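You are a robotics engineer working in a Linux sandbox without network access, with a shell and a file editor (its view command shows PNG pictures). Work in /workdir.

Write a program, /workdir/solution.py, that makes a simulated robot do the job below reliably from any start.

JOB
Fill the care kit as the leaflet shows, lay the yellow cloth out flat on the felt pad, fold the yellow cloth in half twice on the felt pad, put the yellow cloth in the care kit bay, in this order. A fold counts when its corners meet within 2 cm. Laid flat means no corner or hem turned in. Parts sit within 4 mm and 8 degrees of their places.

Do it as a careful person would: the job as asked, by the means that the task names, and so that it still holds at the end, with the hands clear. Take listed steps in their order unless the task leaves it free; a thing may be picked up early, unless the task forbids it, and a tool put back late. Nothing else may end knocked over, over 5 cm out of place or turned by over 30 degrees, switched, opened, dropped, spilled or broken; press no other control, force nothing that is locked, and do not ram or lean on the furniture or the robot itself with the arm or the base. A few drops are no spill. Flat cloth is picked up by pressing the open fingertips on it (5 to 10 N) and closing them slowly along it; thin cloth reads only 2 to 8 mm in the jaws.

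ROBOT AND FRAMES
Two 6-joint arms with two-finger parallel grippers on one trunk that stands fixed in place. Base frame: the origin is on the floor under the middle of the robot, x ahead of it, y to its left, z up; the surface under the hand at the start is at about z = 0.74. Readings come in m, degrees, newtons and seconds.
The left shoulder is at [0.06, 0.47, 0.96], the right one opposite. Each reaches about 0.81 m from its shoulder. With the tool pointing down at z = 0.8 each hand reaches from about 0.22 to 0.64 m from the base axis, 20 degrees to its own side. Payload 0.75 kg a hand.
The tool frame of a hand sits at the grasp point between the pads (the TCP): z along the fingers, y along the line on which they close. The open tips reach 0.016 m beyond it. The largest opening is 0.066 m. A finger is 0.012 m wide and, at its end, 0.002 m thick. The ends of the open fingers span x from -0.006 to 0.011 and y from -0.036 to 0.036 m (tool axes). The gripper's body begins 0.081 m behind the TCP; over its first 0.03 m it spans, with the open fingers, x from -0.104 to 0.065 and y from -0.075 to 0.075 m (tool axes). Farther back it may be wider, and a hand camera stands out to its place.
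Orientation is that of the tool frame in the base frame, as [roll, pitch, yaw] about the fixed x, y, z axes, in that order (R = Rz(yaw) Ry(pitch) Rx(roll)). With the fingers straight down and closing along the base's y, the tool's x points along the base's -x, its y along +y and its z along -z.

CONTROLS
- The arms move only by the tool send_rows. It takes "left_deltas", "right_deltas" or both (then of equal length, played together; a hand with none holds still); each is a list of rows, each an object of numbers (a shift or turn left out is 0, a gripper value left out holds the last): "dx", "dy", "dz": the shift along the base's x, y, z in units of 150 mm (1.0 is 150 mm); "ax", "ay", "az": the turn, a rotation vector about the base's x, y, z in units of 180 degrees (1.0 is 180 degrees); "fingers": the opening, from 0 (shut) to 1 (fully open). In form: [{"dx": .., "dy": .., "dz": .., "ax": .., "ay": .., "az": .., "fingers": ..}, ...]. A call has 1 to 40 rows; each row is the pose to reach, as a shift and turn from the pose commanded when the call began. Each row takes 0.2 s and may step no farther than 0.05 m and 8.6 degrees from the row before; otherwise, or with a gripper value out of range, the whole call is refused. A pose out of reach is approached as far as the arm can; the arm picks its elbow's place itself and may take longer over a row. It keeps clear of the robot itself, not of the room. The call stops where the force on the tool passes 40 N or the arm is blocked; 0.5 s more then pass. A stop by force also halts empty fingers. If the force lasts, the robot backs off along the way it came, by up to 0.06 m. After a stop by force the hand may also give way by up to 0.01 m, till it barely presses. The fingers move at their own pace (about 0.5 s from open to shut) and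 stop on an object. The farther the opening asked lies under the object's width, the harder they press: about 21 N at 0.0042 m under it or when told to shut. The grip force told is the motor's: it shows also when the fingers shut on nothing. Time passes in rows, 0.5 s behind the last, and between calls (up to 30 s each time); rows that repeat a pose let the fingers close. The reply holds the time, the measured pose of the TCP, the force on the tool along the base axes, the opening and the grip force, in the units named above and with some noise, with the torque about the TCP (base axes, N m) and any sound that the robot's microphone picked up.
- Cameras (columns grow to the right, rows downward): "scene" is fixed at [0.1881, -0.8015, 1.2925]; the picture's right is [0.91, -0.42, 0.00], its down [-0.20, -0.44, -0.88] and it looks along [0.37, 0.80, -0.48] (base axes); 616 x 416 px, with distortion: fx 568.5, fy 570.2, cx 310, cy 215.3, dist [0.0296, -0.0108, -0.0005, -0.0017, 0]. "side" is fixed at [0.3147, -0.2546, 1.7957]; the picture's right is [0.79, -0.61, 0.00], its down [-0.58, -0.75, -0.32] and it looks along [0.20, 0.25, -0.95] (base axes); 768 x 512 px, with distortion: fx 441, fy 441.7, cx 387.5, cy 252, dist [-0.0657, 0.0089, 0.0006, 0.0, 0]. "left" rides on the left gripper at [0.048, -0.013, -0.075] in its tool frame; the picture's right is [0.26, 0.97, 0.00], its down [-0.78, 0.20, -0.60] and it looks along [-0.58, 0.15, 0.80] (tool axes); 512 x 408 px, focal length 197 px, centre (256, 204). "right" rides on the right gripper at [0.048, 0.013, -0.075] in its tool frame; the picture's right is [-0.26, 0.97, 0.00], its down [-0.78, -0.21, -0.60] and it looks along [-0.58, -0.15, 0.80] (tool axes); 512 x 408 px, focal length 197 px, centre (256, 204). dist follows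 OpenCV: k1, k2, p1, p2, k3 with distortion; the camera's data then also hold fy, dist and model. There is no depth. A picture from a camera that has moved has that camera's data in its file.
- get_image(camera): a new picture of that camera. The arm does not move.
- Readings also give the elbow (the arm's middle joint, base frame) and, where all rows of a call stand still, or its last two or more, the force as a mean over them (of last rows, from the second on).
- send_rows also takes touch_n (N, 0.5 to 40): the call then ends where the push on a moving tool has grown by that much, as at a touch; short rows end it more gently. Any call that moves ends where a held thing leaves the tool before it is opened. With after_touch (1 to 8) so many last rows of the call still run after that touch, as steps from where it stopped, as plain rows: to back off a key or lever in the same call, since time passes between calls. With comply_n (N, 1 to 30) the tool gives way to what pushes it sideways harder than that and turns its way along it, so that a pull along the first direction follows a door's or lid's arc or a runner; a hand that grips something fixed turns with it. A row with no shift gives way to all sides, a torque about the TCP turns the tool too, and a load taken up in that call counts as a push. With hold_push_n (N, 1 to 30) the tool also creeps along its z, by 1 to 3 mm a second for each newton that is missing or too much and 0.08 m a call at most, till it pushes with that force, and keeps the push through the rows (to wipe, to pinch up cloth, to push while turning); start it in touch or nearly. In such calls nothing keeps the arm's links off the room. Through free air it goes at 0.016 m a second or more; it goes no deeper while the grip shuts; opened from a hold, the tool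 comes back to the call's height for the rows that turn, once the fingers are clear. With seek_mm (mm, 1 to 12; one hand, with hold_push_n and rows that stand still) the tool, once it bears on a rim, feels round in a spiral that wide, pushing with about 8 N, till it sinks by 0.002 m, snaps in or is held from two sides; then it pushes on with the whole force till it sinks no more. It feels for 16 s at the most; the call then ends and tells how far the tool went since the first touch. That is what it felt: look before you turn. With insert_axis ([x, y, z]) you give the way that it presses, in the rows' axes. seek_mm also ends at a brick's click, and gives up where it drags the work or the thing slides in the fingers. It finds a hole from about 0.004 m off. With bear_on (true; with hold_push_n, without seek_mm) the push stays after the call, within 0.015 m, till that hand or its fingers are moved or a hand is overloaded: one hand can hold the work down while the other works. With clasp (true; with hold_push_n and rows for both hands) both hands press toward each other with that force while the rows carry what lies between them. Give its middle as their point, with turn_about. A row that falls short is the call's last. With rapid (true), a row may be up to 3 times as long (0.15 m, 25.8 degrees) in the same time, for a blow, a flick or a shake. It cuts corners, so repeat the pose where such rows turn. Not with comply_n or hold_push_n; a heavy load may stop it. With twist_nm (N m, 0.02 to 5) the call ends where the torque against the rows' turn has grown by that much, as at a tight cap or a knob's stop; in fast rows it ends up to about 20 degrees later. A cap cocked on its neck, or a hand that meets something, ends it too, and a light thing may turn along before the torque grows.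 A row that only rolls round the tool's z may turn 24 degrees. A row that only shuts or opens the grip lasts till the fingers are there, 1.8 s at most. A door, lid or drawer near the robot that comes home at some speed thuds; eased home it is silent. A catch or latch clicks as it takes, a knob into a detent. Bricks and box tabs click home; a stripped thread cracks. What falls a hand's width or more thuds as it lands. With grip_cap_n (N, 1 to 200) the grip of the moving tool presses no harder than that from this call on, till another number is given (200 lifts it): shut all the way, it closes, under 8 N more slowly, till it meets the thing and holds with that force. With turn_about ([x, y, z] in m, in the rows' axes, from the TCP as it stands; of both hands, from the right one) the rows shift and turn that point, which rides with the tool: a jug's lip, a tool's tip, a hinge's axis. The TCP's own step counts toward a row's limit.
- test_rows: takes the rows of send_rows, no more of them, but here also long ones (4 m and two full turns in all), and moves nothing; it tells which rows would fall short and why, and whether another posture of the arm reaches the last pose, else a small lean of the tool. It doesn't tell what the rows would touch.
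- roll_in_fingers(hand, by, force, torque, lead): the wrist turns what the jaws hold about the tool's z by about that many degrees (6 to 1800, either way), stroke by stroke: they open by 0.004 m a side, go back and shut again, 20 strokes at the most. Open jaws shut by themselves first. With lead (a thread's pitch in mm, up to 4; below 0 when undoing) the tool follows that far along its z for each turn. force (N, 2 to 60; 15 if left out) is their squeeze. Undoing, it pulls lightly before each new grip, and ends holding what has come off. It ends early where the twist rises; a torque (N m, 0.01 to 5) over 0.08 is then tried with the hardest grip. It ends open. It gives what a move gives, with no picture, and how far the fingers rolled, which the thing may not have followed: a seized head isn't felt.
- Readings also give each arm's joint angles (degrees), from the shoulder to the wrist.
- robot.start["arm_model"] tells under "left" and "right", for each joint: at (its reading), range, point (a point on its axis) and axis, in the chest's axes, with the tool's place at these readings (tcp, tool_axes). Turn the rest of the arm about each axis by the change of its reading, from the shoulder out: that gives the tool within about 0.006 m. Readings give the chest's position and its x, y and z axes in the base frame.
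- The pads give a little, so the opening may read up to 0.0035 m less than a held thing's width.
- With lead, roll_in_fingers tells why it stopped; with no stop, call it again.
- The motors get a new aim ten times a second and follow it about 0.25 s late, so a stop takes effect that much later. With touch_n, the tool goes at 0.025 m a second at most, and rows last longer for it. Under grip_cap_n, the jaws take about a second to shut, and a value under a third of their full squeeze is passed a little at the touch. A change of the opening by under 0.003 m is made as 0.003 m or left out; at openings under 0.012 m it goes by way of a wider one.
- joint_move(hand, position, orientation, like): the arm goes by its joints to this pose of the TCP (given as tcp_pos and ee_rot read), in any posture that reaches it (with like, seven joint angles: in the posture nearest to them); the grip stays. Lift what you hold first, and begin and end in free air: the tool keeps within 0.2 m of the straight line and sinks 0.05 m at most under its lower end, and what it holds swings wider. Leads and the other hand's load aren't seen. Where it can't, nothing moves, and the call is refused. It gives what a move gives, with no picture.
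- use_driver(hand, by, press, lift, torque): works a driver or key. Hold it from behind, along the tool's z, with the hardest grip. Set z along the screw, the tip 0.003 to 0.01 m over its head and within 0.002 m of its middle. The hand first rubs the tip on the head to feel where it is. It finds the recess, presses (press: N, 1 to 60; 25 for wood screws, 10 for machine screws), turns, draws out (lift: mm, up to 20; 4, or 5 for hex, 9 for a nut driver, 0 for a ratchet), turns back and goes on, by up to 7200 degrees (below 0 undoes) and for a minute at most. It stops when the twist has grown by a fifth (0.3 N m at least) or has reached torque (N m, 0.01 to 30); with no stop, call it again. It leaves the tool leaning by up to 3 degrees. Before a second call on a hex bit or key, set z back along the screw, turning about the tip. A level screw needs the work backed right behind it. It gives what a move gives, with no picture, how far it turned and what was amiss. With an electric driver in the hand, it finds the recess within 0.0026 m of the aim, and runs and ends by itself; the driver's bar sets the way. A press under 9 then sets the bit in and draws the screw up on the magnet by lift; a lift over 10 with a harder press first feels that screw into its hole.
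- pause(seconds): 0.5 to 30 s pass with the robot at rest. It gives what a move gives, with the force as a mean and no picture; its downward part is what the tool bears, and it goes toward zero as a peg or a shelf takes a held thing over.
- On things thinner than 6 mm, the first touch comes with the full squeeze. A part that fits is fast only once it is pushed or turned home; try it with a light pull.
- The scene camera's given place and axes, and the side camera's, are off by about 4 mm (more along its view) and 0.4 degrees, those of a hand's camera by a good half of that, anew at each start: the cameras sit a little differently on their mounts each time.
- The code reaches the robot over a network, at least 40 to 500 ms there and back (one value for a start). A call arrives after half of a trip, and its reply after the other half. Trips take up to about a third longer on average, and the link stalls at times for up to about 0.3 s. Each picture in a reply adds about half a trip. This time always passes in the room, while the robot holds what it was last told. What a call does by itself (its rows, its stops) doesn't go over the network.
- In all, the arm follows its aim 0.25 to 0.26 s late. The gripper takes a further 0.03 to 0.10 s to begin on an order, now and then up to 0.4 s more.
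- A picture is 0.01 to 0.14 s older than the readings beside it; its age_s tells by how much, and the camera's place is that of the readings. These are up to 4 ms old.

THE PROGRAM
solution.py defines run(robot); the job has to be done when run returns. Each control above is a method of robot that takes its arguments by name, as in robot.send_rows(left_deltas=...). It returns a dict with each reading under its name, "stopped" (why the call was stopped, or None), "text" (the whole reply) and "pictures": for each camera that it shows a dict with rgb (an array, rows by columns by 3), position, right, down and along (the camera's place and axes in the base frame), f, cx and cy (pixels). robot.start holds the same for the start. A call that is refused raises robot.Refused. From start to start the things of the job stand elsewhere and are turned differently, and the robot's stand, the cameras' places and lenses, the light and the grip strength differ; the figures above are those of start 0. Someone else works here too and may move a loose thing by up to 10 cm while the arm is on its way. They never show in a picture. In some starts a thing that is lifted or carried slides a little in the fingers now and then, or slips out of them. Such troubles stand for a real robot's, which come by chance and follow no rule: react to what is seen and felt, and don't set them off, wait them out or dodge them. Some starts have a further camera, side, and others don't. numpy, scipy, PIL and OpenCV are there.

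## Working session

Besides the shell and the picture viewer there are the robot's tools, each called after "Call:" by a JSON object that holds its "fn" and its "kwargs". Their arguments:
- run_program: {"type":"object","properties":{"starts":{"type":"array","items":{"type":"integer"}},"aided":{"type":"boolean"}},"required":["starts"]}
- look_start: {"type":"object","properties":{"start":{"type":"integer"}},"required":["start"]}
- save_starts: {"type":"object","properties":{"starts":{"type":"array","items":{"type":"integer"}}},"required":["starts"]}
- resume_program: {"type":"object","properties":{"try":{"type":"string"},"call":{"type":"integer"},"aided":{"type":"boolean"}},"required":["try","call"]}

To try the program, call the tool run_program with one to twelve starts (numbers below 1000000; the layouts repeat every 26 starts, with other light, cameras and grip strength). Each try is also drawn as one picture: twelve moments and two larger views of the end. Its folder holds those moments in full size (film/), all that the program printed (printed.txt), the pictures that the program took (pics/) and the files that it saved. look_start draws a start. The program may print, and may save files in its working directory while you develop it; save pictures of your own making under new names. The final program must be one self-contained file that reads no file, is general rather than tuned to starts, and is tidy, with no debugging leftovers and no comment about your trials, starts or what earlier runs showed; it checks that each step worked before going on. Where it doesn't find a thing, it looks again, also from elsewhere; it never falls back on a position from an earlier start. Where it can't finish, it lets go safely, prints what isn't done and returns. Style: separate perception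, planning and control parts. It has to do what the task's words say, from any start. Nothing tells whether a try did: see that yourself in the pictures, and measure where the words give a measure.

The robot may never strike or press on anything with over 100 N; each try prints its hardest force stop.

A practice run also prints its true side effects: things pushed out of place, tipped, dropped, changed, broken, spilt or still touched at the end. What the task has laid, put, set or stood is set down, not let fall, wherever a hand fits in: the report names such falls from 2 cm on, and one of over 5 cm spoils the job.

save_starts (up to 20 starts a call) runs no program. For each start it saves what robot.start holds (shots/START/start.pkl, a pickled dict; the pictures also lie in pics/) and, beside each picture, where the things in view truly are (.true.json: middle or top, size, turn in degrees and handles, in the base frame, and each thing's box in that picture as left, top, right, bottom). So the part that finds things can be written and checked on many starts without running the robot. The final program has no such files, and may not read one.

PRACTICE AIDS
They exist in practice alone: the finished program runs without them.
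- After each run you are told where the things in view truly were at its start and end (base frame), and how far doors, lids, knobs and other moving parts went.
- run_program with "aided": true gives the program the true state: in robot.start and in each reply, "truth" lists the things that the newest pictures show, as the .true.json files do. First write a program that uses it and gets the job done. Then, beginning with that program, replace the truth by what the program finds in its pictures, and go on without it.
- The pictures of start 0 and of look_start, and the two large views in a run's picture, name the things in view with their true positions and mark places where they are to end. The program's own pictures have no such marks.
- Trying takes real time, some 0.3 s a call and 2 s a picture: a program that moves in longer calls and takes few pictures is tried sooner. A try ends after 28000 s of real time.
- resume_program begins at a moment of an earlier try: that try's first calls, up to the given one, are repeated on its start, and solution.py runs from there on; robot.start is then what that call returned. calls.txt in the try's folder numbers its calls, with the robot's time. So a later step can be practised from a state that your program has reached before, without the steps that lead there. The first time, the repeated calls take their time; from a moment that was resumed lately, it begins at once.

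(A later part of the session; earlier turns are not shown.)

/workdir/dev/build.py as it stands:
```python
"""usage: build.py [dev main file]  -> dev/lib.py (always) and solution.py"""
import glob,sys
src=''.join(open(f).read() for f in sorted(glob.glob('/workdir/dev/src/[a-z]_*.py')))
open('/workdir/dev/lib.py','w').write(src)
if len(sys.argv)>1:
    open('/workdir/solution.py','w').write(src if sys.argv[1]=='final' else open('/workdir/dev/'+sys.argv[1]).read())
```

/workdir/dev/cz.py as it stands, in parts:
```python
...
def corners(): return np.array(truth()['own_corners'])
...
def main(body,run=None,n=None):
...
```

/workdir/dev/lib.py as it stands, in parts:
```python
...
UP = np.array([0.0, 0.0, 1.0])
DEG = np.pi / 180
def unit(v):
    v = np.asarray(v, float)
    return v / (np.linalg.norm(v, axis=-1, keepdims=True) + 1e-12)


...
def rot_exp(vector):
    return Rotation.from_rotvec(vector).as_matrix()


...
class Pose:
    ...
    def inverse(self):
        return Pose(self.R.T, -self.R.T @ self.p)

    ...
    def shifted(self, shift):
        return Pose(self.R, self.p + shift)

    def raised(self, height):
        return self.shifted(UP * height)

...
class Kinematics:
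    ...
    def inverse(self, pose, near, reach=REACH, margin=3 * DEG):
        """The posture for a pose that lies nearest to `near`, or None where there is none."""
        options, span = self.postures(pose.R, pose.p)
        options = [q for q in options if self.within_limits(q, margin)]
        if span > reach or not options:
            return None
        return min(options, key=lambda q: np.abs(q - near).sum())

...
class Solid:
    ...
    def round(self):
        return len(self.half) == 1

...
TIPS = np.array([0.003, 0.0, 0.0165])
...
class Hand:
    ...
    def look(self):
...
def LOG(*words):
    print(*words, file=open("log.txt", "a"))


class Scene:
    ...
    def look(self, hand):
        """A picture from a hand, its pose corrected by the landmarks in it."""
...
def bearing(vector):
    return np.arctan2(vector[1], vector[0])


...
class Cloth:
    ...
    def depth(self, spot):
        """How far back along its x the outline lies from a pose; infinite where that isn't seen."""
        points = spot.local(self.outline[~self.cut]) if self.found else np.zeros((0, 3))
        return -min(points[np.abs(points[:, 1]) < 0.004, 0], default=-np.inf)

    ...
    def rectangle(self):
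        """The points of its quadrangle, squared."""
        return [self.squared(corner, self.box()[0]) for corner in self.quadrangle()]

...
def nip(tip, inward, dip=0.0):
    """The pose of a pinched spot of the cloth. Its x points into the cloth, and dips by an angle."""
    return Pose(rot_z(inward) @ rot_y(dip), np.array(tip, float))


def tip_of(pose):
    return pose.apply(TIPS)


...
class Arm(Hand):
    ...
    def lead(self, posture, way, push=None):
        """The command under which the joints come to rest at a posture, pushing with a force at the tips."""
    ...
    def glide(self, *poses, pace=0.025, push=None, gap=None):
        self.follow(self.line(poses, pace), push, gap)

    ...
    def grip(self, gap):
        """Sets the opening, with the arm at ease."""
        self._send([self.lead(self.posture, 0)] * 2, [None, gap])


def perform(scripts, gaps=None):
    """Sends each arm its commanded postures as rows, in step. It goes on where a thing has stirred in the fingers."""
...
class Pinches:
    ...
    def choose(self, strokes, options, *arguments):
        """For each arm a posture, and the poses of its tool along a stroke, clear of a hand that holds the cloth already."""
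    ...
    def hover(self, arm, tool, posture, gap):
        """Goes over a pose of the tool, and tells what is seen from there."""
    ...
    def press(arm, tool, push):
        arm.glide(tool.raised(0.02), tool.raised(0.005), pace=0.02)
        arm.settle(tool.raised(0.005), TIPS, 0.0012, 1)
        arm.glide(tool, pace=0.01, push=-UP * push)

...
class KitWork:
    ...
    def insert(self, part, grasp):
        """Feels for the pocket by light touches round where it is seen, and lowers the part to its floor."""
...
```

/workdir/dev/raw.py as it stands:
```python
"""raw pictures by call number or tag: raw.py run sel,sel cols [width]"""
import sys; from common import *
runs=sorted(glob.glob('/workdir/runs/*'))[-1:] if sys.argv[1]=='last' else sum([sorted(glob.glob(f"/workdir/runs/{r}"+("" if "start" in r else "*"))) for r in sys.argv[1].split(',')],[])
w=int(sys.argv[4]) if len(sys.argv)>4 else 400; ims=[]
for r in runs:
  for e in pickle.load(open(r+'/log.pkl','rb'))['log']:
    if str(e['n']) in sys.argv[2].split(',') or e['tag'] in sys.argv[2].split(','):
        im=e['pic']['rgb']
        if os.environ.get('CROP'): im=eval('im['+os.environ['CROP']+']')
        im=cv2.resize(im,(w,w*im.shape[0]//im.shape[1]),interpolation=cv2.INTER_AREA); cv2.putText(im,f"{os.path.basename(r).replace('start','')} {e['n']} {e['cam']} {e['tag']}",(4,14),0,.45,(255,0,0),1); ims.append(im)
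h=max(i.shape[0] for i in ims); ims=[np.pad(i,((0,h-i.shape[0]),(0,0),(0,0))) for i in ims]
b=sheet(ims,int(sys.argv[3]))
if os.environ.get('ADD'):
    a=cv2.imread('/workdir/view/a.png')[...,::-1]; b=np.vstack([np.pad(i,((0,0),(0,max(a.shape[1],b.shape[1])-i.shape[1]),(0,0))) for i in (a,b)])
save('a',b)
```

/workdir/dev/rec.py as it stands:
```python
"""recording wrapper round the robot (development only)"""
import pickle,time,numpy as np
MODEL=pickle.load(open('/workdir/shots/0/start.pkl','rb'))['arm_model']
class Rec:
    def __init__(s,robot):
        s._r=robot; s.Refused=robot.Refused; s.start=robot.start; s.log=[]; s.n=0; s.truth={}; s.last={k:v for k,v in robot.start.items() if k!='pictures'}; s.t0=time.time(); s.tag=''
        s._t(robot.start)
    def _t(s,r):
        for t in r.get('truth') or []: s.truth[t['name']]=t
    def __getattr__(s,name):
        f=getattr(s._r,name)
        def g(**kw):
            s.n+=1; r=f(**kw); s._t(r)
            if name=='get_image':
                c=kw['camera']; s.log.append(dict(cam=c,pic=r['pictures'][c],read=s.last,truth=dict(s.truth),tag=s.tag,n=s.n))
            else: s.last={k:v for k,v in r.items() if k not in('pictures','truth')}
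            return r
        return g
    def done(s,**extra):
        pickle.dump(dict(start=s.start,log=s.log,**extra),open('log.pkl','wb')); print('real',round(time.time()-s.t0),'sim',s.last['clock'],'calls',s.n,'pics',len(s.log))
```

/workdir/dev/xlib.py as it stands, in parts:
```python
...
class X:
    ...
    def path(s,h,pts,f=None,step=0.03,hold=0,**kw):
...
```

Call:
{"fn": "resume_program", "kwargs": {"try": "113_start65", "call": 170, "aided": true}}

```text
start 65: the program ran to its end; ended at 395 s after 45 calls; force stops 0; side effects: none; picture: runs/116_start65/film.png
truly, at the start (base frame, m): care kit tray middle [0.561, -0.123, 0.753], turned -91.0 degrees; small oil bottle middle [0.792, -0.271, 0.783], turned -71.0 degrees; beeswax tin middle [0.707, -0.3, 0.752], turned -73.0 degrees; round wax dauber middle [0.603, -0.283, 0.776], turned -112.0 degrees; cork rubbing block middle [0.562, -0.363, 0.756], turned -119.0 degrees; cream filler stick middle [0.415, -0.337, 0.774], turned -74.0 degrees; orange filler stick middle [0.441, -0.277, 0.774], turned -74.0 degrees; red filler stick middle [0.455, -0.325, 0.774], turned -74.0 degrees; black filler stick middle [0.401, -0.289, 0.774], turned -74.0 degrees; yellow cloth middle [0.59, 0.24, 0.763], its own corners [[0.555, 0.229, 0.744], [0.61, 0.159, 0.744], [0.53, 0.21, 0.769], [0.662, 0.332, 0.748]], 20% lying open; felt pad top [0.605, 0.215, 0.743], turned -90.0 degrees; care kit bay top [0.507, -0.122, 0.746], turned -91.0 degrees; orange pocket tape middle [0.298, -1.11, 0.753], turned -90.0 degrees
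truly, at the end (base frame, m): care kit tray middle [0.561, -0.123, 0.753], turned -91.0 degrees; small oil bottle middle [0.792, -0.271, 0.783], turned -71.0 degrees; beeswax tin middle [0.707, -0.3, 0.752], turned -73.0 degrees; round wax dauber middle [0.603, -0.283, 0.776], turned -112.0 degrees; cork rubbing block middle [0.562, -0.363, 0.756], turned -119.0 degrees; cream filler stick middle [0.415, -0.337, 0.774], turned -74.0 degrees; orange filler stick middle [0.441, -0.277, 0.774], turned -74.0 degrees; red filler stick middle [0.455, -0.325, 0.774], turned -74.0 degrees; black filler stick middle [0.401, -0.289, 0.774], turned -74.0 degrees; yellow cloth middle [0.529, 0.176, 0.747], its own corners [[0.466, 0.049, 0.744], [0.459, 0.301, 0.744], [0.46, 0.307, 0.752], [0.467, 0.05, 0.752]], 48% lying open; felt pad top [0.605, 0.215, 0.743], turned -90.0 degrees; care kit bay top [0.507, -0.122, 0.746], turned -91.0 degrees; wax stick block middle [0.428, -0.307, 0.749], turned -74.0 degrees; leaflet middle [0.911, 0.087, 0.873], turned -88.0 degrees
real 80 sim 394.4 calls 215 pics 14
```

```bash
cd /workdir/dev; cut -c1-250 ../runs/116_start65/log.txt; CROP=90:250,170:370 python raw.py 116 close 5 400
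```

```text
   reg left tray r0 sup 0.93 n 149 chi 15.8
  choose 0.1 [[16.0, 42.0, 88.0, 15.0, 48.0, 8.0]]
TRIAL 0.021 8 12 5 shift [ 0. -0.  0.] z [-0.5 15.1  2.6]
   0.02 0.0211 [ 0.3 16.4  1.8]
   0.014 0.0139 [ 0.3 12.5  1.6]
  STOPPED stopped in row 3 (left hand): the held thing left the tool; the comman
   0.008 0.008 [2.1 9.9 1.4]
   0 0.0014 [4.4 7.7 2.2]
  RESULT gap 0.001 [[0, 0, 0], [4, 1, 0], [8, 12, 16], [-6, 2, -8]]
  choose 0.0 [[44.0, 54.0, 63.0, -11.0, 55.0, -38.0]]
   reg left tray r0 sup 0.68 n 79 chi 7.2
TRIAL 0.021 8 12 5 shift [-0. -0. -0.] z [-16.5   0.2   2.8]
   0.02 0.0213 [-14.7  -1.5   2.2]
   0.014 0.015 [-5.4 -1.7  2.5]
  STOPPED stopped in row 3 (left hand): the held thing left the tool; the comman
   0.008 0.008 [-1.8 -1.7  4.4]
   0 0.0024 [ 5.1 -7.4  6.5]
  RESULT gap 0.0024 [[3, 9, 24], [-9, -15, 0], [-11, -18, -1], [5, 1, 42]]
ck 215
```

View /workdir/view/a.png

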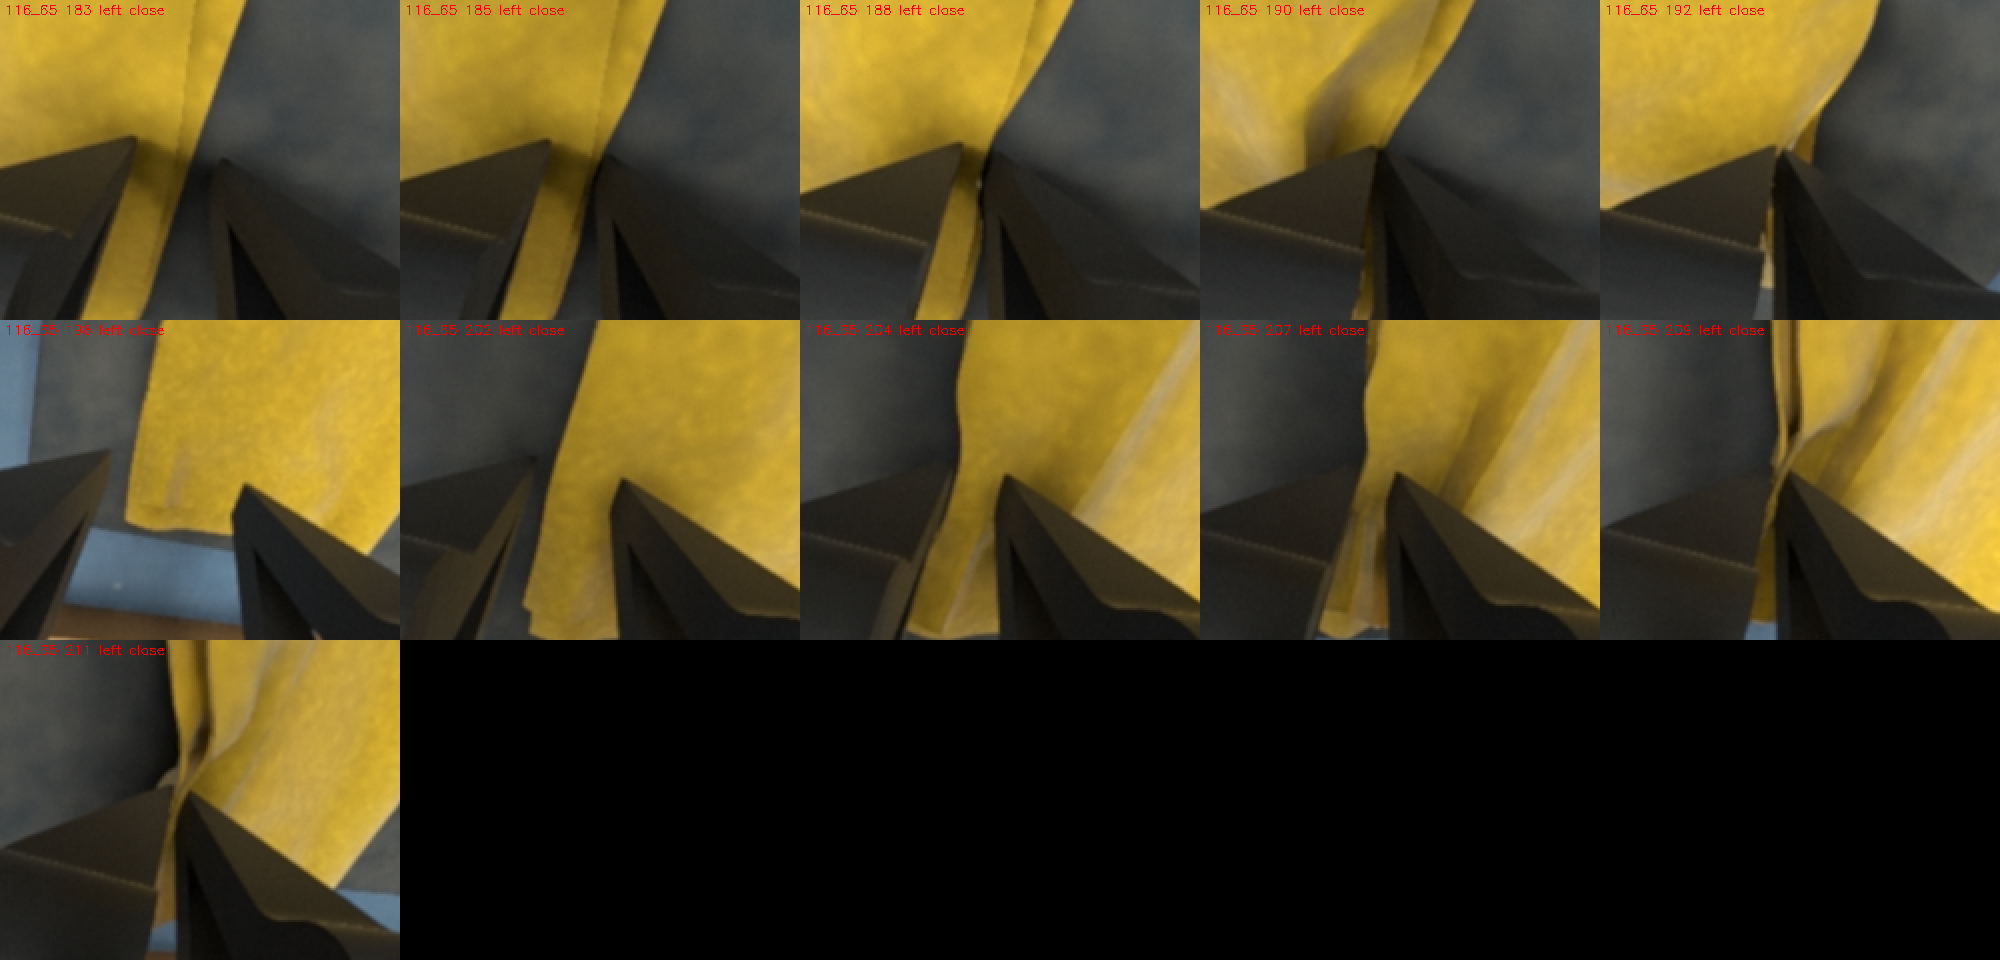

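```bash
cd /workdir/dev; cat > m_s.py <<'E'
import sys; sys.path.insert(0,'/workdir/dev')
from cz import *
def trial(J,W,r,spot,bite,push,extra=.008,pics=(),step=.005,probe=(0,4,8,12),less=1.5,h=.003):
    H,arm=W.hands,J.left; gap=bite+extra
    spot=spot.shifted(spot.R[:,0]*bite)
    posture,_,shut=H.choose({arm:(spot.shifted(-spot.R[:,0]*gap/2),spot)},scoop_options,8*DEG,(-90,90))[arm]
    sign=np.sign(shut.R[:,1]@spot.R[:,0]); inward=unit(shut.R[:,1]*sign*[1,1,0])
    def pose(g,t):
        R=rot_exp(np.cross(inward,UP)*(t-8*DEG))@shut.R
        return Pose(R,spot.p+(-inward*np.cos(t)+UP*np.sin(t))*g/2-R@TIPS)
    seen=H.hover(arm,pose(gap,0),posture,gap); sh=spot.R[:,0]*(bite-seen.depth(spot))
    K0=corners()
    H.press(arm,pose(gap,probe[0]*DEG).shifted(sh),push); r.tag='close'
    M=[]
    for i,t in enumerate(probe):
        if i: arm.glide(pose(gap,t*DEG).shifted(sh),push=-UP*push)
        M.append((np.arcsin(arm.pose.R[2,1]*sign),(tip_of(arm.pose)-spot.p)[2]))
    (ta,za),(tb,zb)=M[0],M[-1]; ts=(ta+tb)/2+(za-zb)/arm.gap
    LOG('TRIAL',bite,push,[(round(t/DEG,1),round(z*1000,2)) for t,z in M],'kink',round(ts/DEG,1),arm.gap)
    tilt=lambda g: ts-less*DEG+h*(1/max(g,.012)-1/gap)
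    arm.glide(pose(gap,tilt(gap)).shifted(sh),push=-UP*push)
    gs=[gap]+list(pics)+[0]
    for a,b in zip(gs,gs[1:]):
        gaps=np.r_[np.linspace(a,b,int(abs(a-b)/step)+2)[1:],b]
        P=[arm.kin.inverse(pose(g,tilt(g)).shifted(sh),arm.posture,reach=.6045,margin=DEG) for g in np.r_[a,gaps]]
        perform({arm:[arm.lead(p,np.sign(P[-1]-P[0]),(inward*.8-UP)*push) for p in P[1:]]},list(gaps))
        r.get_image(camera='left'); LOG('  ',b,arm.gap,((tip_of(arm.pose)-spot.p-sh)*1000).round(1),round(np.arcsin(arm.pose.R[2,1]*sign)/DEG,1))
    arm.glide(arm.pose.raised(.02),arm.pose.raised(.045),pace=.012); r.get_image(camera='left')
    LOG('  RESULT gap',arm.gap,((corners()-K0)*1000).round().astype(int).tolist())
    arm.glide(arm.pose.raised(-.035).shifted(-inward*.012)); arm.grip(.03); arm.glide(arm.pose.raised(.06))
def body(J,W,r):
    c=W.look(W.around,.3); a,b,c2,d=c.rectangle()
    g=J.scene.ground
    trial(J,W,r,nip(g(d+unit(c2-d)*.05),bearing(a-d)),.021,8,pics=(.02,.014,.008),probe=(-2,2,5,8,13))
    trial(J,W,r,nip(g(a+unit(d-a)*.06),bearing(b-a)),.021,8,pics=(.02,.014,.008),probe=(-2,2,5,8,13))
run=main(body,[('113_start65',170)])
E
python build.py m_s.py
```

```text
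(no output)
```

Call:
{"fn": "resume_program", "kwargs": {"try": "113_start65", "call": 170, "aided": true}}

```text
start 65: the program ran to its end; ended at 409 s after 57 calls; force stops 0; side effects: none; picture: runs/117_start65/film.png
truly, at the start (base frame, m): care kit tray middle [0.561, -0.123, 0.753], turned -91.0 degrees; small oil bottle middle [0.792, -0.271, 0.783], turned -71.0 degrees; beeswax tin middle [0.707, -0.3, 0.752], turned -73.0 degrees; round wax dauber middle [0.603, -0.283, 0.776], turned -112.0 degrees; cork rubbing block middle [0.562, -0.363, 0.756], turned -119.0 degrees; cream filler stick middle [0.415, -0.337, 0.774], turned -74.0 degrees; orange filler stick middle [0.441, -0.277, 0.774], turned -74.0 degrees; red filler stick middle [0.455, -0.325, 0.774], turned -74.0 degrees; black filler stick middle [0.401, -0.289, 0.774], turned -74.0 degrees; yellow cloth middle [0.59, 0.24, 0.763], its own corners [[0.555, 0.229, 0.744], [0.61, 0.159, 0.744], [0.53, 0.21, 0.769], [0.662, 0.332, 0.748]], 20% lying open; felt pad top [0.605, 0.215, 0.743], turned -90.0 degrees; care kit bay top [0.507, -0.122, 0.746], turned -91.0 degrees; orange pocket tape middle [0.298, -1.11, 0.753], turned -90.0 degrees
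truly, at the end (base frame, m): care kit tray middle [0.561, -0.123, 0.753], turned -91.0 degrees; small oil bottle middle [0.792, -0.271, 0.783], turned -71.0 degrees; beeswax tin middle [0.707, -0.3, 0.752], turned -73.0 degrees; round wax dauber middle [0.603, -0.283, 0.776], turned -112.0 degrees; cork rubbing block middle [0.562, -0.363, 0.756], turned -119.0 degrees; cream filler stick middle [0.415, -0.337, 0.774], turned -74.0 degrees; orange filler stick middle [0.441, -0.277, 0.774], turned -74.0 degrees; red filler stick middle [0.455, -0.325, 0.774], turned -74.0 degrees; black filler stick middle [0.401, -0.289, 0.774], turned -74.0 degrees; yellow cloth middle [0.529, 0.179, 0.746], its own corners [[0.477, 0.04, 0.744], [0.465, 0.312, 0.744], [0.452, 0.307, 0.751], [0.47, 0.044, 0.745]], 49% lying open; felt pad top [0.605, 0.215, 0.743], turned -90.0 degrees; care kit bay top [0.507, -0.122, 0.746], turned -91.0 degrees; wax stick block middle [0.428, -0.307, 0.749], turned -74.0 degrees; leaflet middle [0.911, 0.087, 0.873], turned -88.0 degrees
real 107 sim 409.1 calls 227 pics 14
```

```bash
cd /workdir/dev; cut -c1-250 ../runs/117_start65/log.txt; CROP=90:250,170:370 python raw.py 117 close 6 300
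```

```text
   reg left tray r0 sup 0.90 n 139 chi 12.2
  choose 0.0 [[18.0, 42.0, 86.0, 10.0, 49.0, 13.0]]
TRIAL 0.021 8 [(np.float64(-2.1), np.float64(2.57)), (np.float64(1.9), np.float64(1.88)), (np.float64(4.8), np.float64(1.45)), (np.float64(7.9), np.float64(2.3)), (np.float64(12.6), np.float64(3.67))] kink 3.1 0.0289
   0.02 0.0202 [-0.3  7.5  1.2] 4.9
   0.014 0.0143 [0.3 6.9 1.3] 8.4
   0.008 0.0083 [-1.1  1.5  2.6] 10.8
   0 0.002 [-1.1  0.3  1.8] 10.6
  RESULT gap 0.0019 [[0, 0, 0], [1, -3, 0], [5, 9, 16], [-2, 0, -1]]
  choose 0.0 [[43.0, 56.0, 59.0, -7.0, 60.0, -41.0]]
   reg left tray r0 sup 0.74 n 78 chi 2.9
TRIAL 0.021 8 [(np.float64(-1.7), np.float64(2.92)), (np.float64(1.9), np.float64(1.92)), (np.float64(5.0), np.float64(1.78)), (np.float64(8.0), np.float64(2.68)), (np.float64(12.8), np.float64(4.07))] kink 3.3 0.0298
   0.02 0.0201 [-8.  -1.6  1.6] 5.2
  STOPPED stopped in row 3 (left hand): the held thing left the tool; the comman
   0.014 0.0126 [-4.5 -1.9  1.6] 8.9
  STOPPED stopped in row 3 (left hand): the held thing left the tool; the comman
   0.008 0.0078 [-2.8 -2.9  1.9] 11.0
   0 0.0022 [-2.1 -2.8  2. ] 10.9
  RESULT gap 0.0019 [[3, 1, 0], [-1, 0, 0], [-11, -8, -1], [-3, 0, 25]]
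ck 227
```

View /workdir/view/a.png

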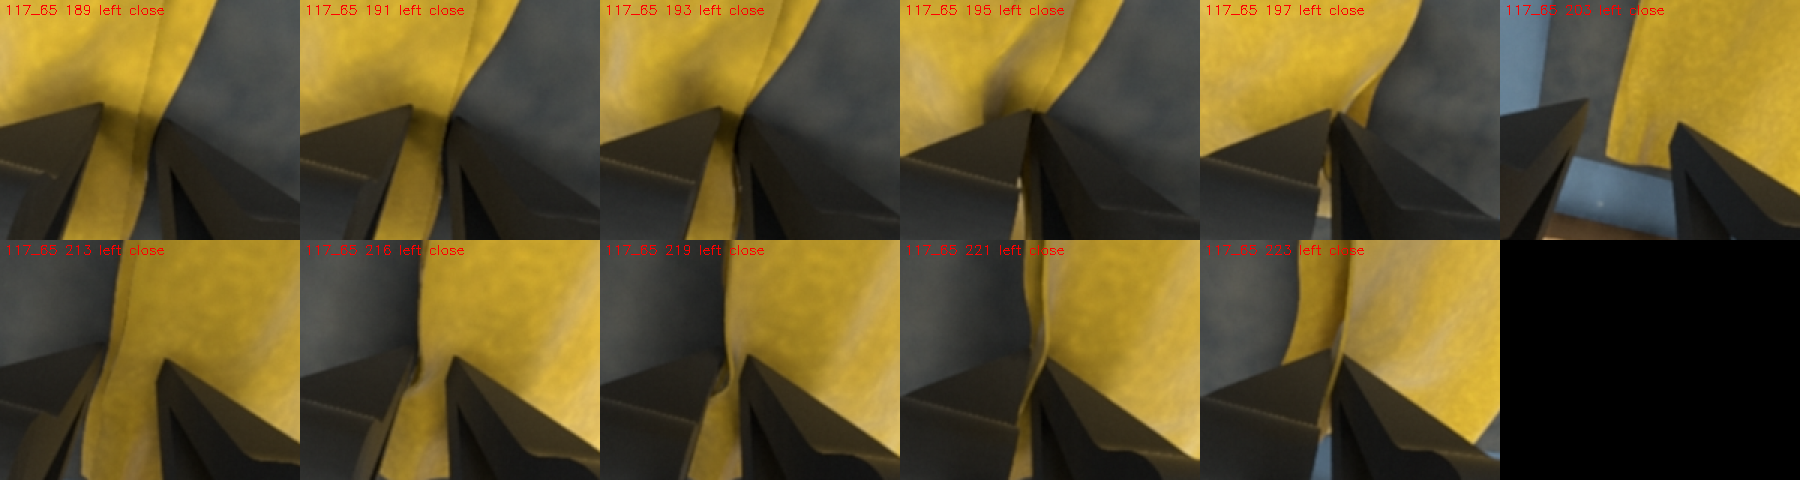

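```bash
cd /workdir/dev; cat > m_s.py <<'E'
import sys; sys.path.insert(0,'/workdir/dev')
from cz import *
def trial(J,W,r,edge,inner,gap,push,tilt=0.,turn=0,pics=(),step=.005,end=None):
    """inner: depth of the inner finger; turn=90: jaws close along the edge at that depth"""
    H,arm=W.hands,J.left; t=tilt*DEG
    spot=edge.shifted(edge.R[:,0]*inner); spot=nip(spot.p,spot.yaw+turn*DEG)
    posture,_,shut=H.choose({arm:(spot,spot)},scoop_options,t,(-90,90))[arm]
    sign=np.sign(shut.R[:,1]@spot.R[:,0]); inward=unit(shut.R[:,1]*sign*[1,1,0])
    move=(0 if turn else gap/2) if end is None else end
    def pose(g): return shut.shifted(-inward*((0 if turn else gap/2)-move*(1-g/gap))+UP*np.sin(t)*g/2)
    seen=H.hover(arm,pose(gap),posture,gap); sh=edge.R[:,0]*np.clip(-seen.depth(edge.shifted(edge.R[:,0]*.02))+.02,-.004,.004)
    K0=corners()
    H.press(arm,pose(gap).shifted(sh),push); r.tag='close'
    LOG('TRIAL',inner,gap,push,tilt,turn)
    gs=[gap]+list(pics)+[0]
    for a,b in zip(gs,gs[1:]):
        gaps=np.r_[np.linspace(a,b,int(abs(a-b)/step)+2)[1:],b]
        P=[arm.kin.inverse(pose(g).shifted(sh),arm.posture,reach=.6045,margin=DEG) for g in np.r_[a,gaps]]
        perform({arm:[arm.lead(p,np.sign(P[-1]-P[0]),(inward*.8*(move>0)-UP)*push) for p in P[1:]]},list(gaps))
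        r.get_image(camera='left'); LOG('  ',b,arm.gap,((tip_of(arm.pose)-spot.p-sh)*1000).round(1))
    arm.glide(arm.pose.raised(.02),arm.pose.raised(.05),pace=.012); r.get_image(camera='left')
    LOG('  RESULT gap',arm.gap,((corners()-K0)*1000).round().astype(int).tolist())
    arm.glide(arm.pose.raised(-.04).shifted(-edge.R[:,0]*.015)); arm.grip(.03); arm.glide(arm.pose.raised(.06))
def body(J,W,r):
    c=W.look(W.around,.3); a,b,c2,d=c.rectangle()
    g=J.scene.ground
    trial(J,W,r,nip(g(d+unit(c2-d)*.05),bearing(a-d)),.04,.048,6,2,pics=(.022,))
    trial(J,W,r,nip(g(a+unit(d-a)*.05),bearing(b-a)),.048,.04,7,0,pics=(.018,),end=0)
    trial(J,W,r,nip(g(a+unit(d-a)*.16),bearing(b-a)),.02,.042,7,0,90,pics=(.018,))
run=main(body,[('113_start65',170)])
E
python build.py m_s.py
```

```text
(no output)
```

Call:
{"fn": "resume_program", "kwargs": {"try": "113_start65", "call": 170, "aided": true}}

```text
start 65: the program ran to its end; ended at 420 s after 54 calls; force stops 0; side effects: none; picture: runs/118_start65/film.png
truly, at the start (base frame, m): care kit tray middle [0.561, -0.123, 0.753], turned -91.0 degrees; small oil bottle middle [0.792, -0.271, 0.783], turned -71.0 degrees; beeswax tin middle [0.707, -0.3, 0.752], turned -73.0 degrees; round wax dauber middle [0.603, -0.283, 0.776], turned -112.0 degrees; cork rubbing block middle [0.562, -0.363, 0.756], turned -119.0 degrees; cream filler stick middle [0.415, -0.337, 0.774], turned -74.0 degrees; orange filler stick middle [0.441, -0.277, 0.774], turned -74.0 degrees; red filler stick middle [0.455, -0.325, 0.774], turned -74.0 degrees; black filler stick middle [0.401, -0.289, 0.774], turned -74.0 degrees; yellow cloth middle [0.59, 0.24, 0.763], its own corners [[0.555, 0.229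, 0.744], [0.61, 0.159, 0.744], [0.53, 0.21, 0.769], [0.662, 0.332, 0.748]], 20% lying open; felt pad top [0.605, 0.215, 0.743], turned -90.0 degrees; care kit bay top [0.507, -0.122, 0.746], turned -91.0 degrees; orange pocket tape middle [0.298, -1.11, 0.753], turned -90.0 degrees
truly, at the end (base frame, m): care kit tray middle [0.561, -0.123, 0.753], turned -91.0 degrees; small oil bottle middle [0.792, -0.271, 0.783], turned -71.0 degrees; beeswax tin middle [0.707, -0.3, 0.752], turned -73.0 degrees; round wax dauber middle [0.603, -0.283, 0.776], turned -112.0 degrees; cork rubbing block middle [0.562, -0.363, 0.756], turned -119.0 degrees; cream filler stick middle [0.415, -0.337, 0.774], turned -74.0 degrees; orange filler stick middle [0.441, -0.277, 0.774], turned -74.0 degrees; red filler stick middle [0.455, -0.325, 0.774], turned -74.0 degrees; black filler stick middle [0.401, -0.289, 0.774], turned -74.0 degrees; yellow cloth middle [0.515, 0.177, 0.748], its own corners [[0.476, 0.039, 0.744], [0.468, 0.312, 0.744], [0.415, 0.267, 0.748], [0.447, 0.062, 0.752]], 51% lying open; felt pad top [0.605, 0.215, 0.743], turned -90.0 degrees; care kit bay top [0.507, -0.122, 0.746], turned -91.0 degrees; wax stick block middle [0.428, -0.307, 0.749], turned -74.0 degrees; leaflet middle [0.911, 0.087, 0.873], turned -88.0 degrees
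real 142 sim 419.4 calls 224 pics 14
```

```bash
cd /workdir/dev; cut -c1-250 ../runs/118_start65/log.txt; CROP=20:240,120:420 python raw.py 118 close 4 420
```

```text
  choose 0.0 [[22.0, 44.0, 81.0, 2.0, 54.0, 23.0]]
TRIAL 0.04 0.048 6 2 0
   0.022 0.0221 [-0.6 12.7  1.4]
   0 0.0087 [1.2 4.7 1.7]
  RESULT gap 0.0087 [[0, 0, 0], [6, -1, 0], [6, -6, 57], [-1, 0, 0]]
  choose 0.2 [[38.0, 63.0, 43.0, 7.0, 69.0, -52.0]]
   reg left tray r0 sup 0.76 n 117 chi 1.1
TRIAL 0.048 0.04 7 0 0
   0.018 0.0165 [-20.4  -3.8   3.5]
   0 0.0019 [-18.7  -3.4   3.2]
  RESULT gap 0.0019 [[1, -1, 0], [-1, -2, 0], [-22, -16, -14], [11, 4, 65]]
  choose 0.0 [[32.0, 47.0, 76.0, -0.0, 57.0, 35.0]]
TRIAL 0.02 0.042 7 0 90
  STOPPED stopped in row 3 (left hand): the held thing left the tool; the comman
   0.018 0.0184 [ 1.1 -0.3  3.2]
  STOPPED stopped in row 2 (left hand): the held thing left the tool; the comman
   0 0.0024 [ 1.4 -0.3  3. ]
  RESULT gap 0.0022 [[-1, 1, 0], [-1, -1, 0], [-20, -47, 0], [-13, 23, -3]]
ck 224
```

View /workdir/view/a.png

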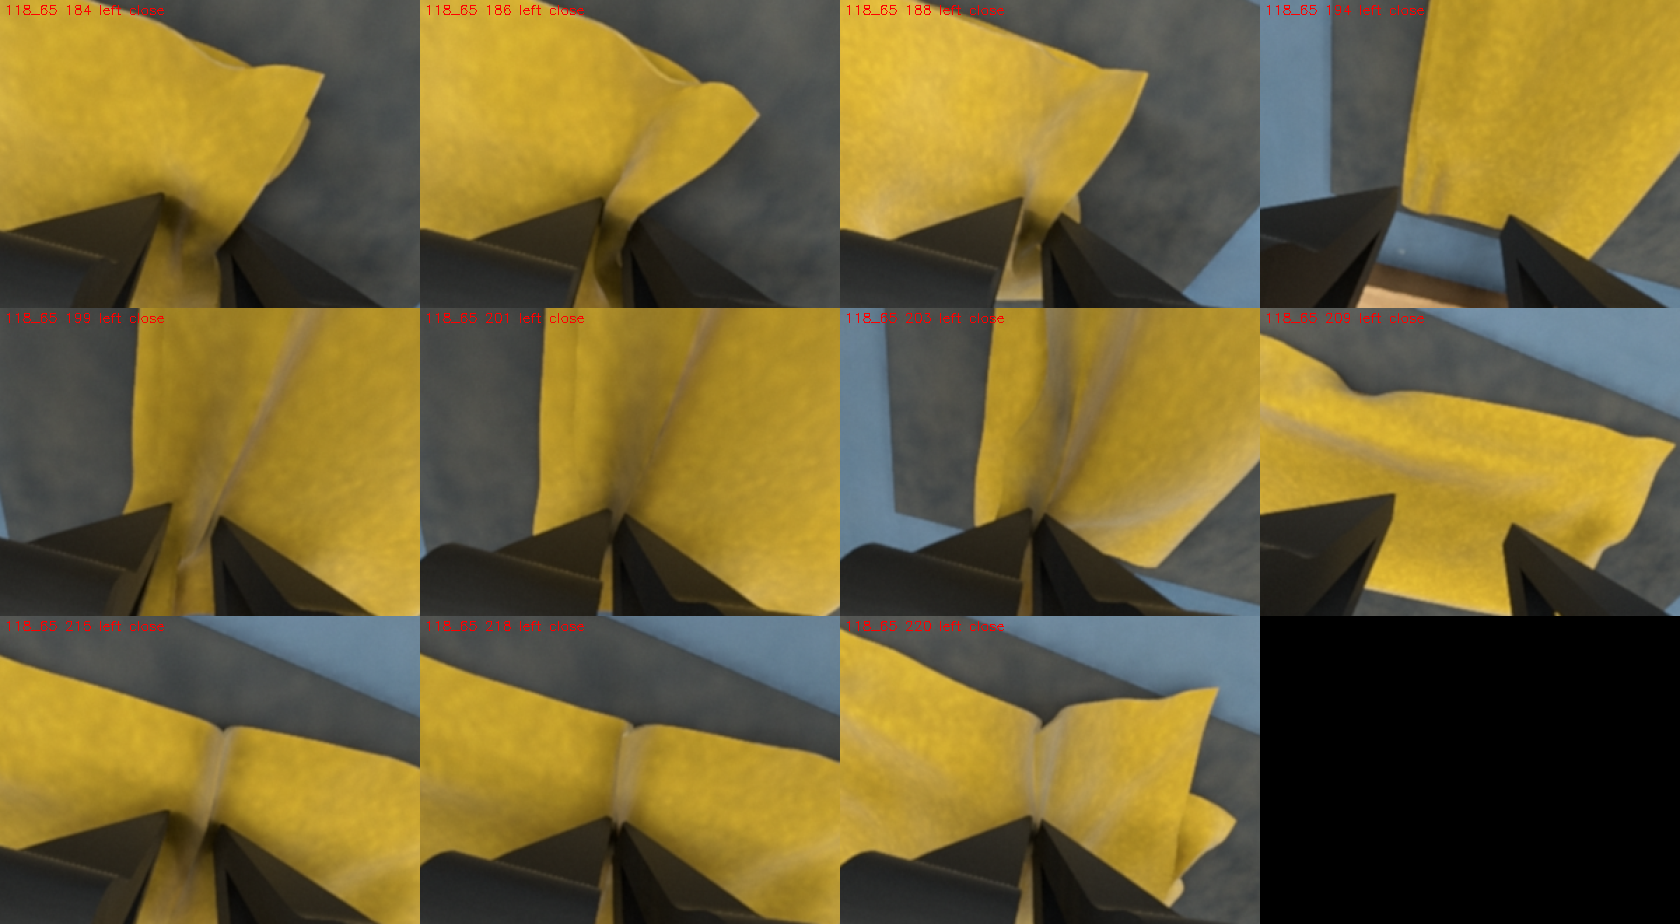

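```bash
cd /workdir/dev; cat > m_s.py <<'E'
import sys; sys.path.insert(0,'/workdir/dev')
from cz import *
def trial(J,W,r,spot,bite,push,extra=.008,pics=(.012,),step=.004,probe=(-1,9),h=.0013):
    H,arm=W.hands,J.left; gap=bite+extra
    spot=spot.shifted(spot.R[:,0]*bite)
    posture,_,shut=H.choose({arm:(spot.shifted(-spot.R[:,0]*gap/2),spot)},scoop_options,4*DEG,(-90,90))[arm]
    sign=np.sign(shut.R[:,1]@spot.R[:,0]); inward=unit(shut.R[:,1]*sign*[1,1,0])
    def pose(g,t):
        R=rot_exp(np.cross(inward,UP)*(t-4*DEG))@shut.R
        return Pose(R,spot.p+(-inward*np.cos(t)+UP*np.sin(t))*g/2-R@TIPS)
    seen=H.hover(arm,pose(gap,0),posture,gap); sh=spot.R[:,0]*(bite-seen.depth(spot))
    K0=corners()
    H.press(arm,pose(gap,probe[0]*DEG).shifted(sh),push); r.tag='close'
    M=[]
    for i,t in enumerate(probe):
        if i: arm.glide(pose(gap,t*DEG).shifted(sh),push=-UP*push)
        M.append((np.arcsin(arm.pose.R[2,1]*sign),(tip_of(arm.pose)-spot.p)[2]))
    (ta,za),(tb,zb)=M[0],M[-1]; ts=(ta+tb)/2+(za-zb)/arm.gap
    LOG('TRIAL',bite,push,[(round(float(t/DEG),1),round(float(z*1000),2)) for t,z in M],'kink',round(ts/DEG,1),arm.gap)
    tilt=lambda g: ts-.0018/gap+h/np.clip(g,.012,bite)
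    arm.glide(pose(gap,tilt(gap)).shifted(sh),push=-UP*push)
    gs=[gap]+list(pics)+[0]
    for a,b in zip(gs,gs[1:]):
        gaps=np.r_[np.linspace(a,b,int(abs(a-b)/step)+2)[1:],b]
        P=[arm.kin.inverse(pose(g,tilt(g)).shifted(sh),arm.posture,reach=.6045,margin=DEG) for g in np.r_[a,gaps]]
        perform({arm:[arm.lead(p,np.sign(P[-1]-P[0]),(inward*.3-UP)*push) for p in P[1:]]},list(gaps))
        r.get_image(camera='left'); LOG('  ',b,arm.gap,((tip_of(arm.pose)-spot.p-sh)*1000).round(1),round(np.arcsin(arm.pose.R[2,1]*sign)/DEG,1))
    arm.glide(arm.pose.raised(.02),arm.pose.raised(.045),pace=.012); r.get_image(camera='left')
    LOG('  RESULT gap',arm.gap,((corners()-K0)*1000).round().astype(int).tolist())
    arm.glide(arm.pose.raised(-.037).shifted(-inward*.006)); arm.grip(.03); arm.glide(arm.pose.raised(.06))
def body(J,W,r):
    c=W.look(W.around,.3); a,b,c2,d=c.rectangle()
    g=J.scene.ground
    trial(J,W,r,nip(g(d+unit(c2-d)*.05),bearing(a-d)),.025,10)
    trial(J,W,r,nip(g(a+unit(d-a)*.06),bearing(b-a)),.021,10)
    trial(J,W,r,nip(g(a+unit(d-a)*.17),bearing(b-a)),.017,10,pics=(.01,))
run=main(body,[('113_start65',170)])
E
python build.py m_s.py
```

```text
(no output)
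```

Call:
{"fn": "resume_program", "kwargs": {"try": "113_start65", "call": 170, "aided": true}}

```text
start 65: the program ran to its end; ended at 417 s after 58 calls; force stops 0; side effects: none; picture: runs/119_start65/film.png
truly, at the start (base frame, m): care kit tray middle [0.561, -0.123, 0.753], turned -91.0 degrees; small oil bottle middle [0.792, -0.271, 0.783], turned -71.0 degrees; beeswax tin middle [0.707, -0.3, 0.752], turned -73.0 degrees; round wax dauber middle [0.603, -0.283, 0.776], turned -112.0 degrees; cork rubbing block middle [0.562, -0.363, 0.756], turned -119.0 degrees; cream filler stick middle [0.415, -0.337, 0.774], turned -74.0 degrees; orange filler stick middle [0.441, -0.277, 0.774], turned -74.0 degrees; red filler stick middle [0.455, -0.325, 0.774], turned -74.0 degrees; black filler stick middle [0.401, -0.289, 0.774], turned -74.0 degrees; yellow cloth middle [0.59, 0.24, 0.763], its own corners [[0.555, 0.229, 0.744], [0.61, 0.159, 0.744], [0.53, 0.21, 0.769], [0.662, 0.332, 0.748]], 20% lying open; felt pad top [0.605, 0.215, 0.743], turned -90.0 degrees; care kit bay top [0.507, -0.122, 0.746], turned -91.0 degrees; orange pocket tape middle [0.298, -1.11, 0.753], turned -90.0 degrees
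truly, at the end (base frame, m): care kit tray middle [0.561, -0.123, 0.753], turned -91.0 degrees; small oil bottle middle [0.792, -0.271, 0.783], turned -71.0 degrees; beeswax tin middle [0.707, -0.3, 0.752], turned -73.0 degrees; round wax dauber middle [0.603, -0.283, 0.776], turned -112.0 degrees; cork rubbing block middle [0.562, -0.363, 0.756], turned -119.0 degrees; cream filler stick middle [0.415, -0.337, 0.774], turned -74.0 degrees; orange filler stick middle [0.441, -0.277, 0.774], turned -74.0 degrees; red filler stick middle [0.455, -0.325, 0.774], turned -74.0 degrees; black filler stick middle [0.401, -0.289, 0.774], turned -74.0 degrees; yellow cloth middle [0.524, 0.184, 0.746], its own corners [[0.472, 0.046, 0.744], [0.445, 0.302, 0.744], [0.44, 0.298, 0.75], [0.472, 0.048, 0.746]], 49% lying open; felt pad top [0.605, 0.215, 0.743], turned -90.0 degrees; care kit bay top [0.507, -0.122, 0.746], turned -91.0 degrees; wax stick block middle [0.428, -0.307, 0.749], turned -74.0 degrees
real 120 sim 416.6 calls 228 pics 14
```

```bash
cd /workdir/dev; cut -c1-250 ../runs/119_start65/log.txt; CROP=60:240,150:390 python raw.py 119 close 4 420
```

```text
   reg left tray r0 sup 0.89 n 142 chi 18.3
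  choose 0.0 [[20.0, 43.0, 84.0, 5.0, 52.0, 19.0]]
TRIAL 0.025 10 [(-1.0, 2.11), (8.9, 2.88)] kink 2.6 0.033
  STOPPED stopped in row 7 (left hand): the held thing left the tool; the comman
   0.012 0.0121 [ 1.9 10.1  1.7] 5.8
   0 0.0024 [ 3.9 10.3  2. ] 5.6
  RESULT gap 0.0019 [[0, 4, 0], [11, -11, 61], [14, -9, 61], [-4, 4, -4]]
  choose 0.0 [[42.0, 58.0, 54.0, -3.0, 66.0, -44.0]]
   reg left tray r0 sup 0.69 n 73 chi 0.8
TRIAL 0.021 10 [(-0.9, 2.58), (8.9, 3.02)] kink 3.2 0.0298
   0.012 0.0129 [-5.8 -0.4  1.9] 6.2
   0 0.0077 [-2.6 -2.5  2. ] 5.8
  RESULT gap 0.001 [[4, 0, 0], [-3, -3, 0], [-6, -7, -2], [9, -3, 30]]
  choose 0.1 [[33.0, 44.0, 83.0, -3.0, 50.0, -52.0]]
   reg left tray r0 sup 0.71 n 94 chi 0.7
TRIAL 0.017 10 [(-0.8, 2.51), (9.0, 2.75)] kink 3.6 0.025
   0.01 0.0112 [-2.8 -2.8  1.9] 5.8
   0 0.0075 [-3.1 -4.4  2.8] 5.8
  RESULT gap 0.0026 [[-6, 3, 0], [-16, -20, 0], [-13, -16, 7], [-6, 3, -1]]
ck 228
```

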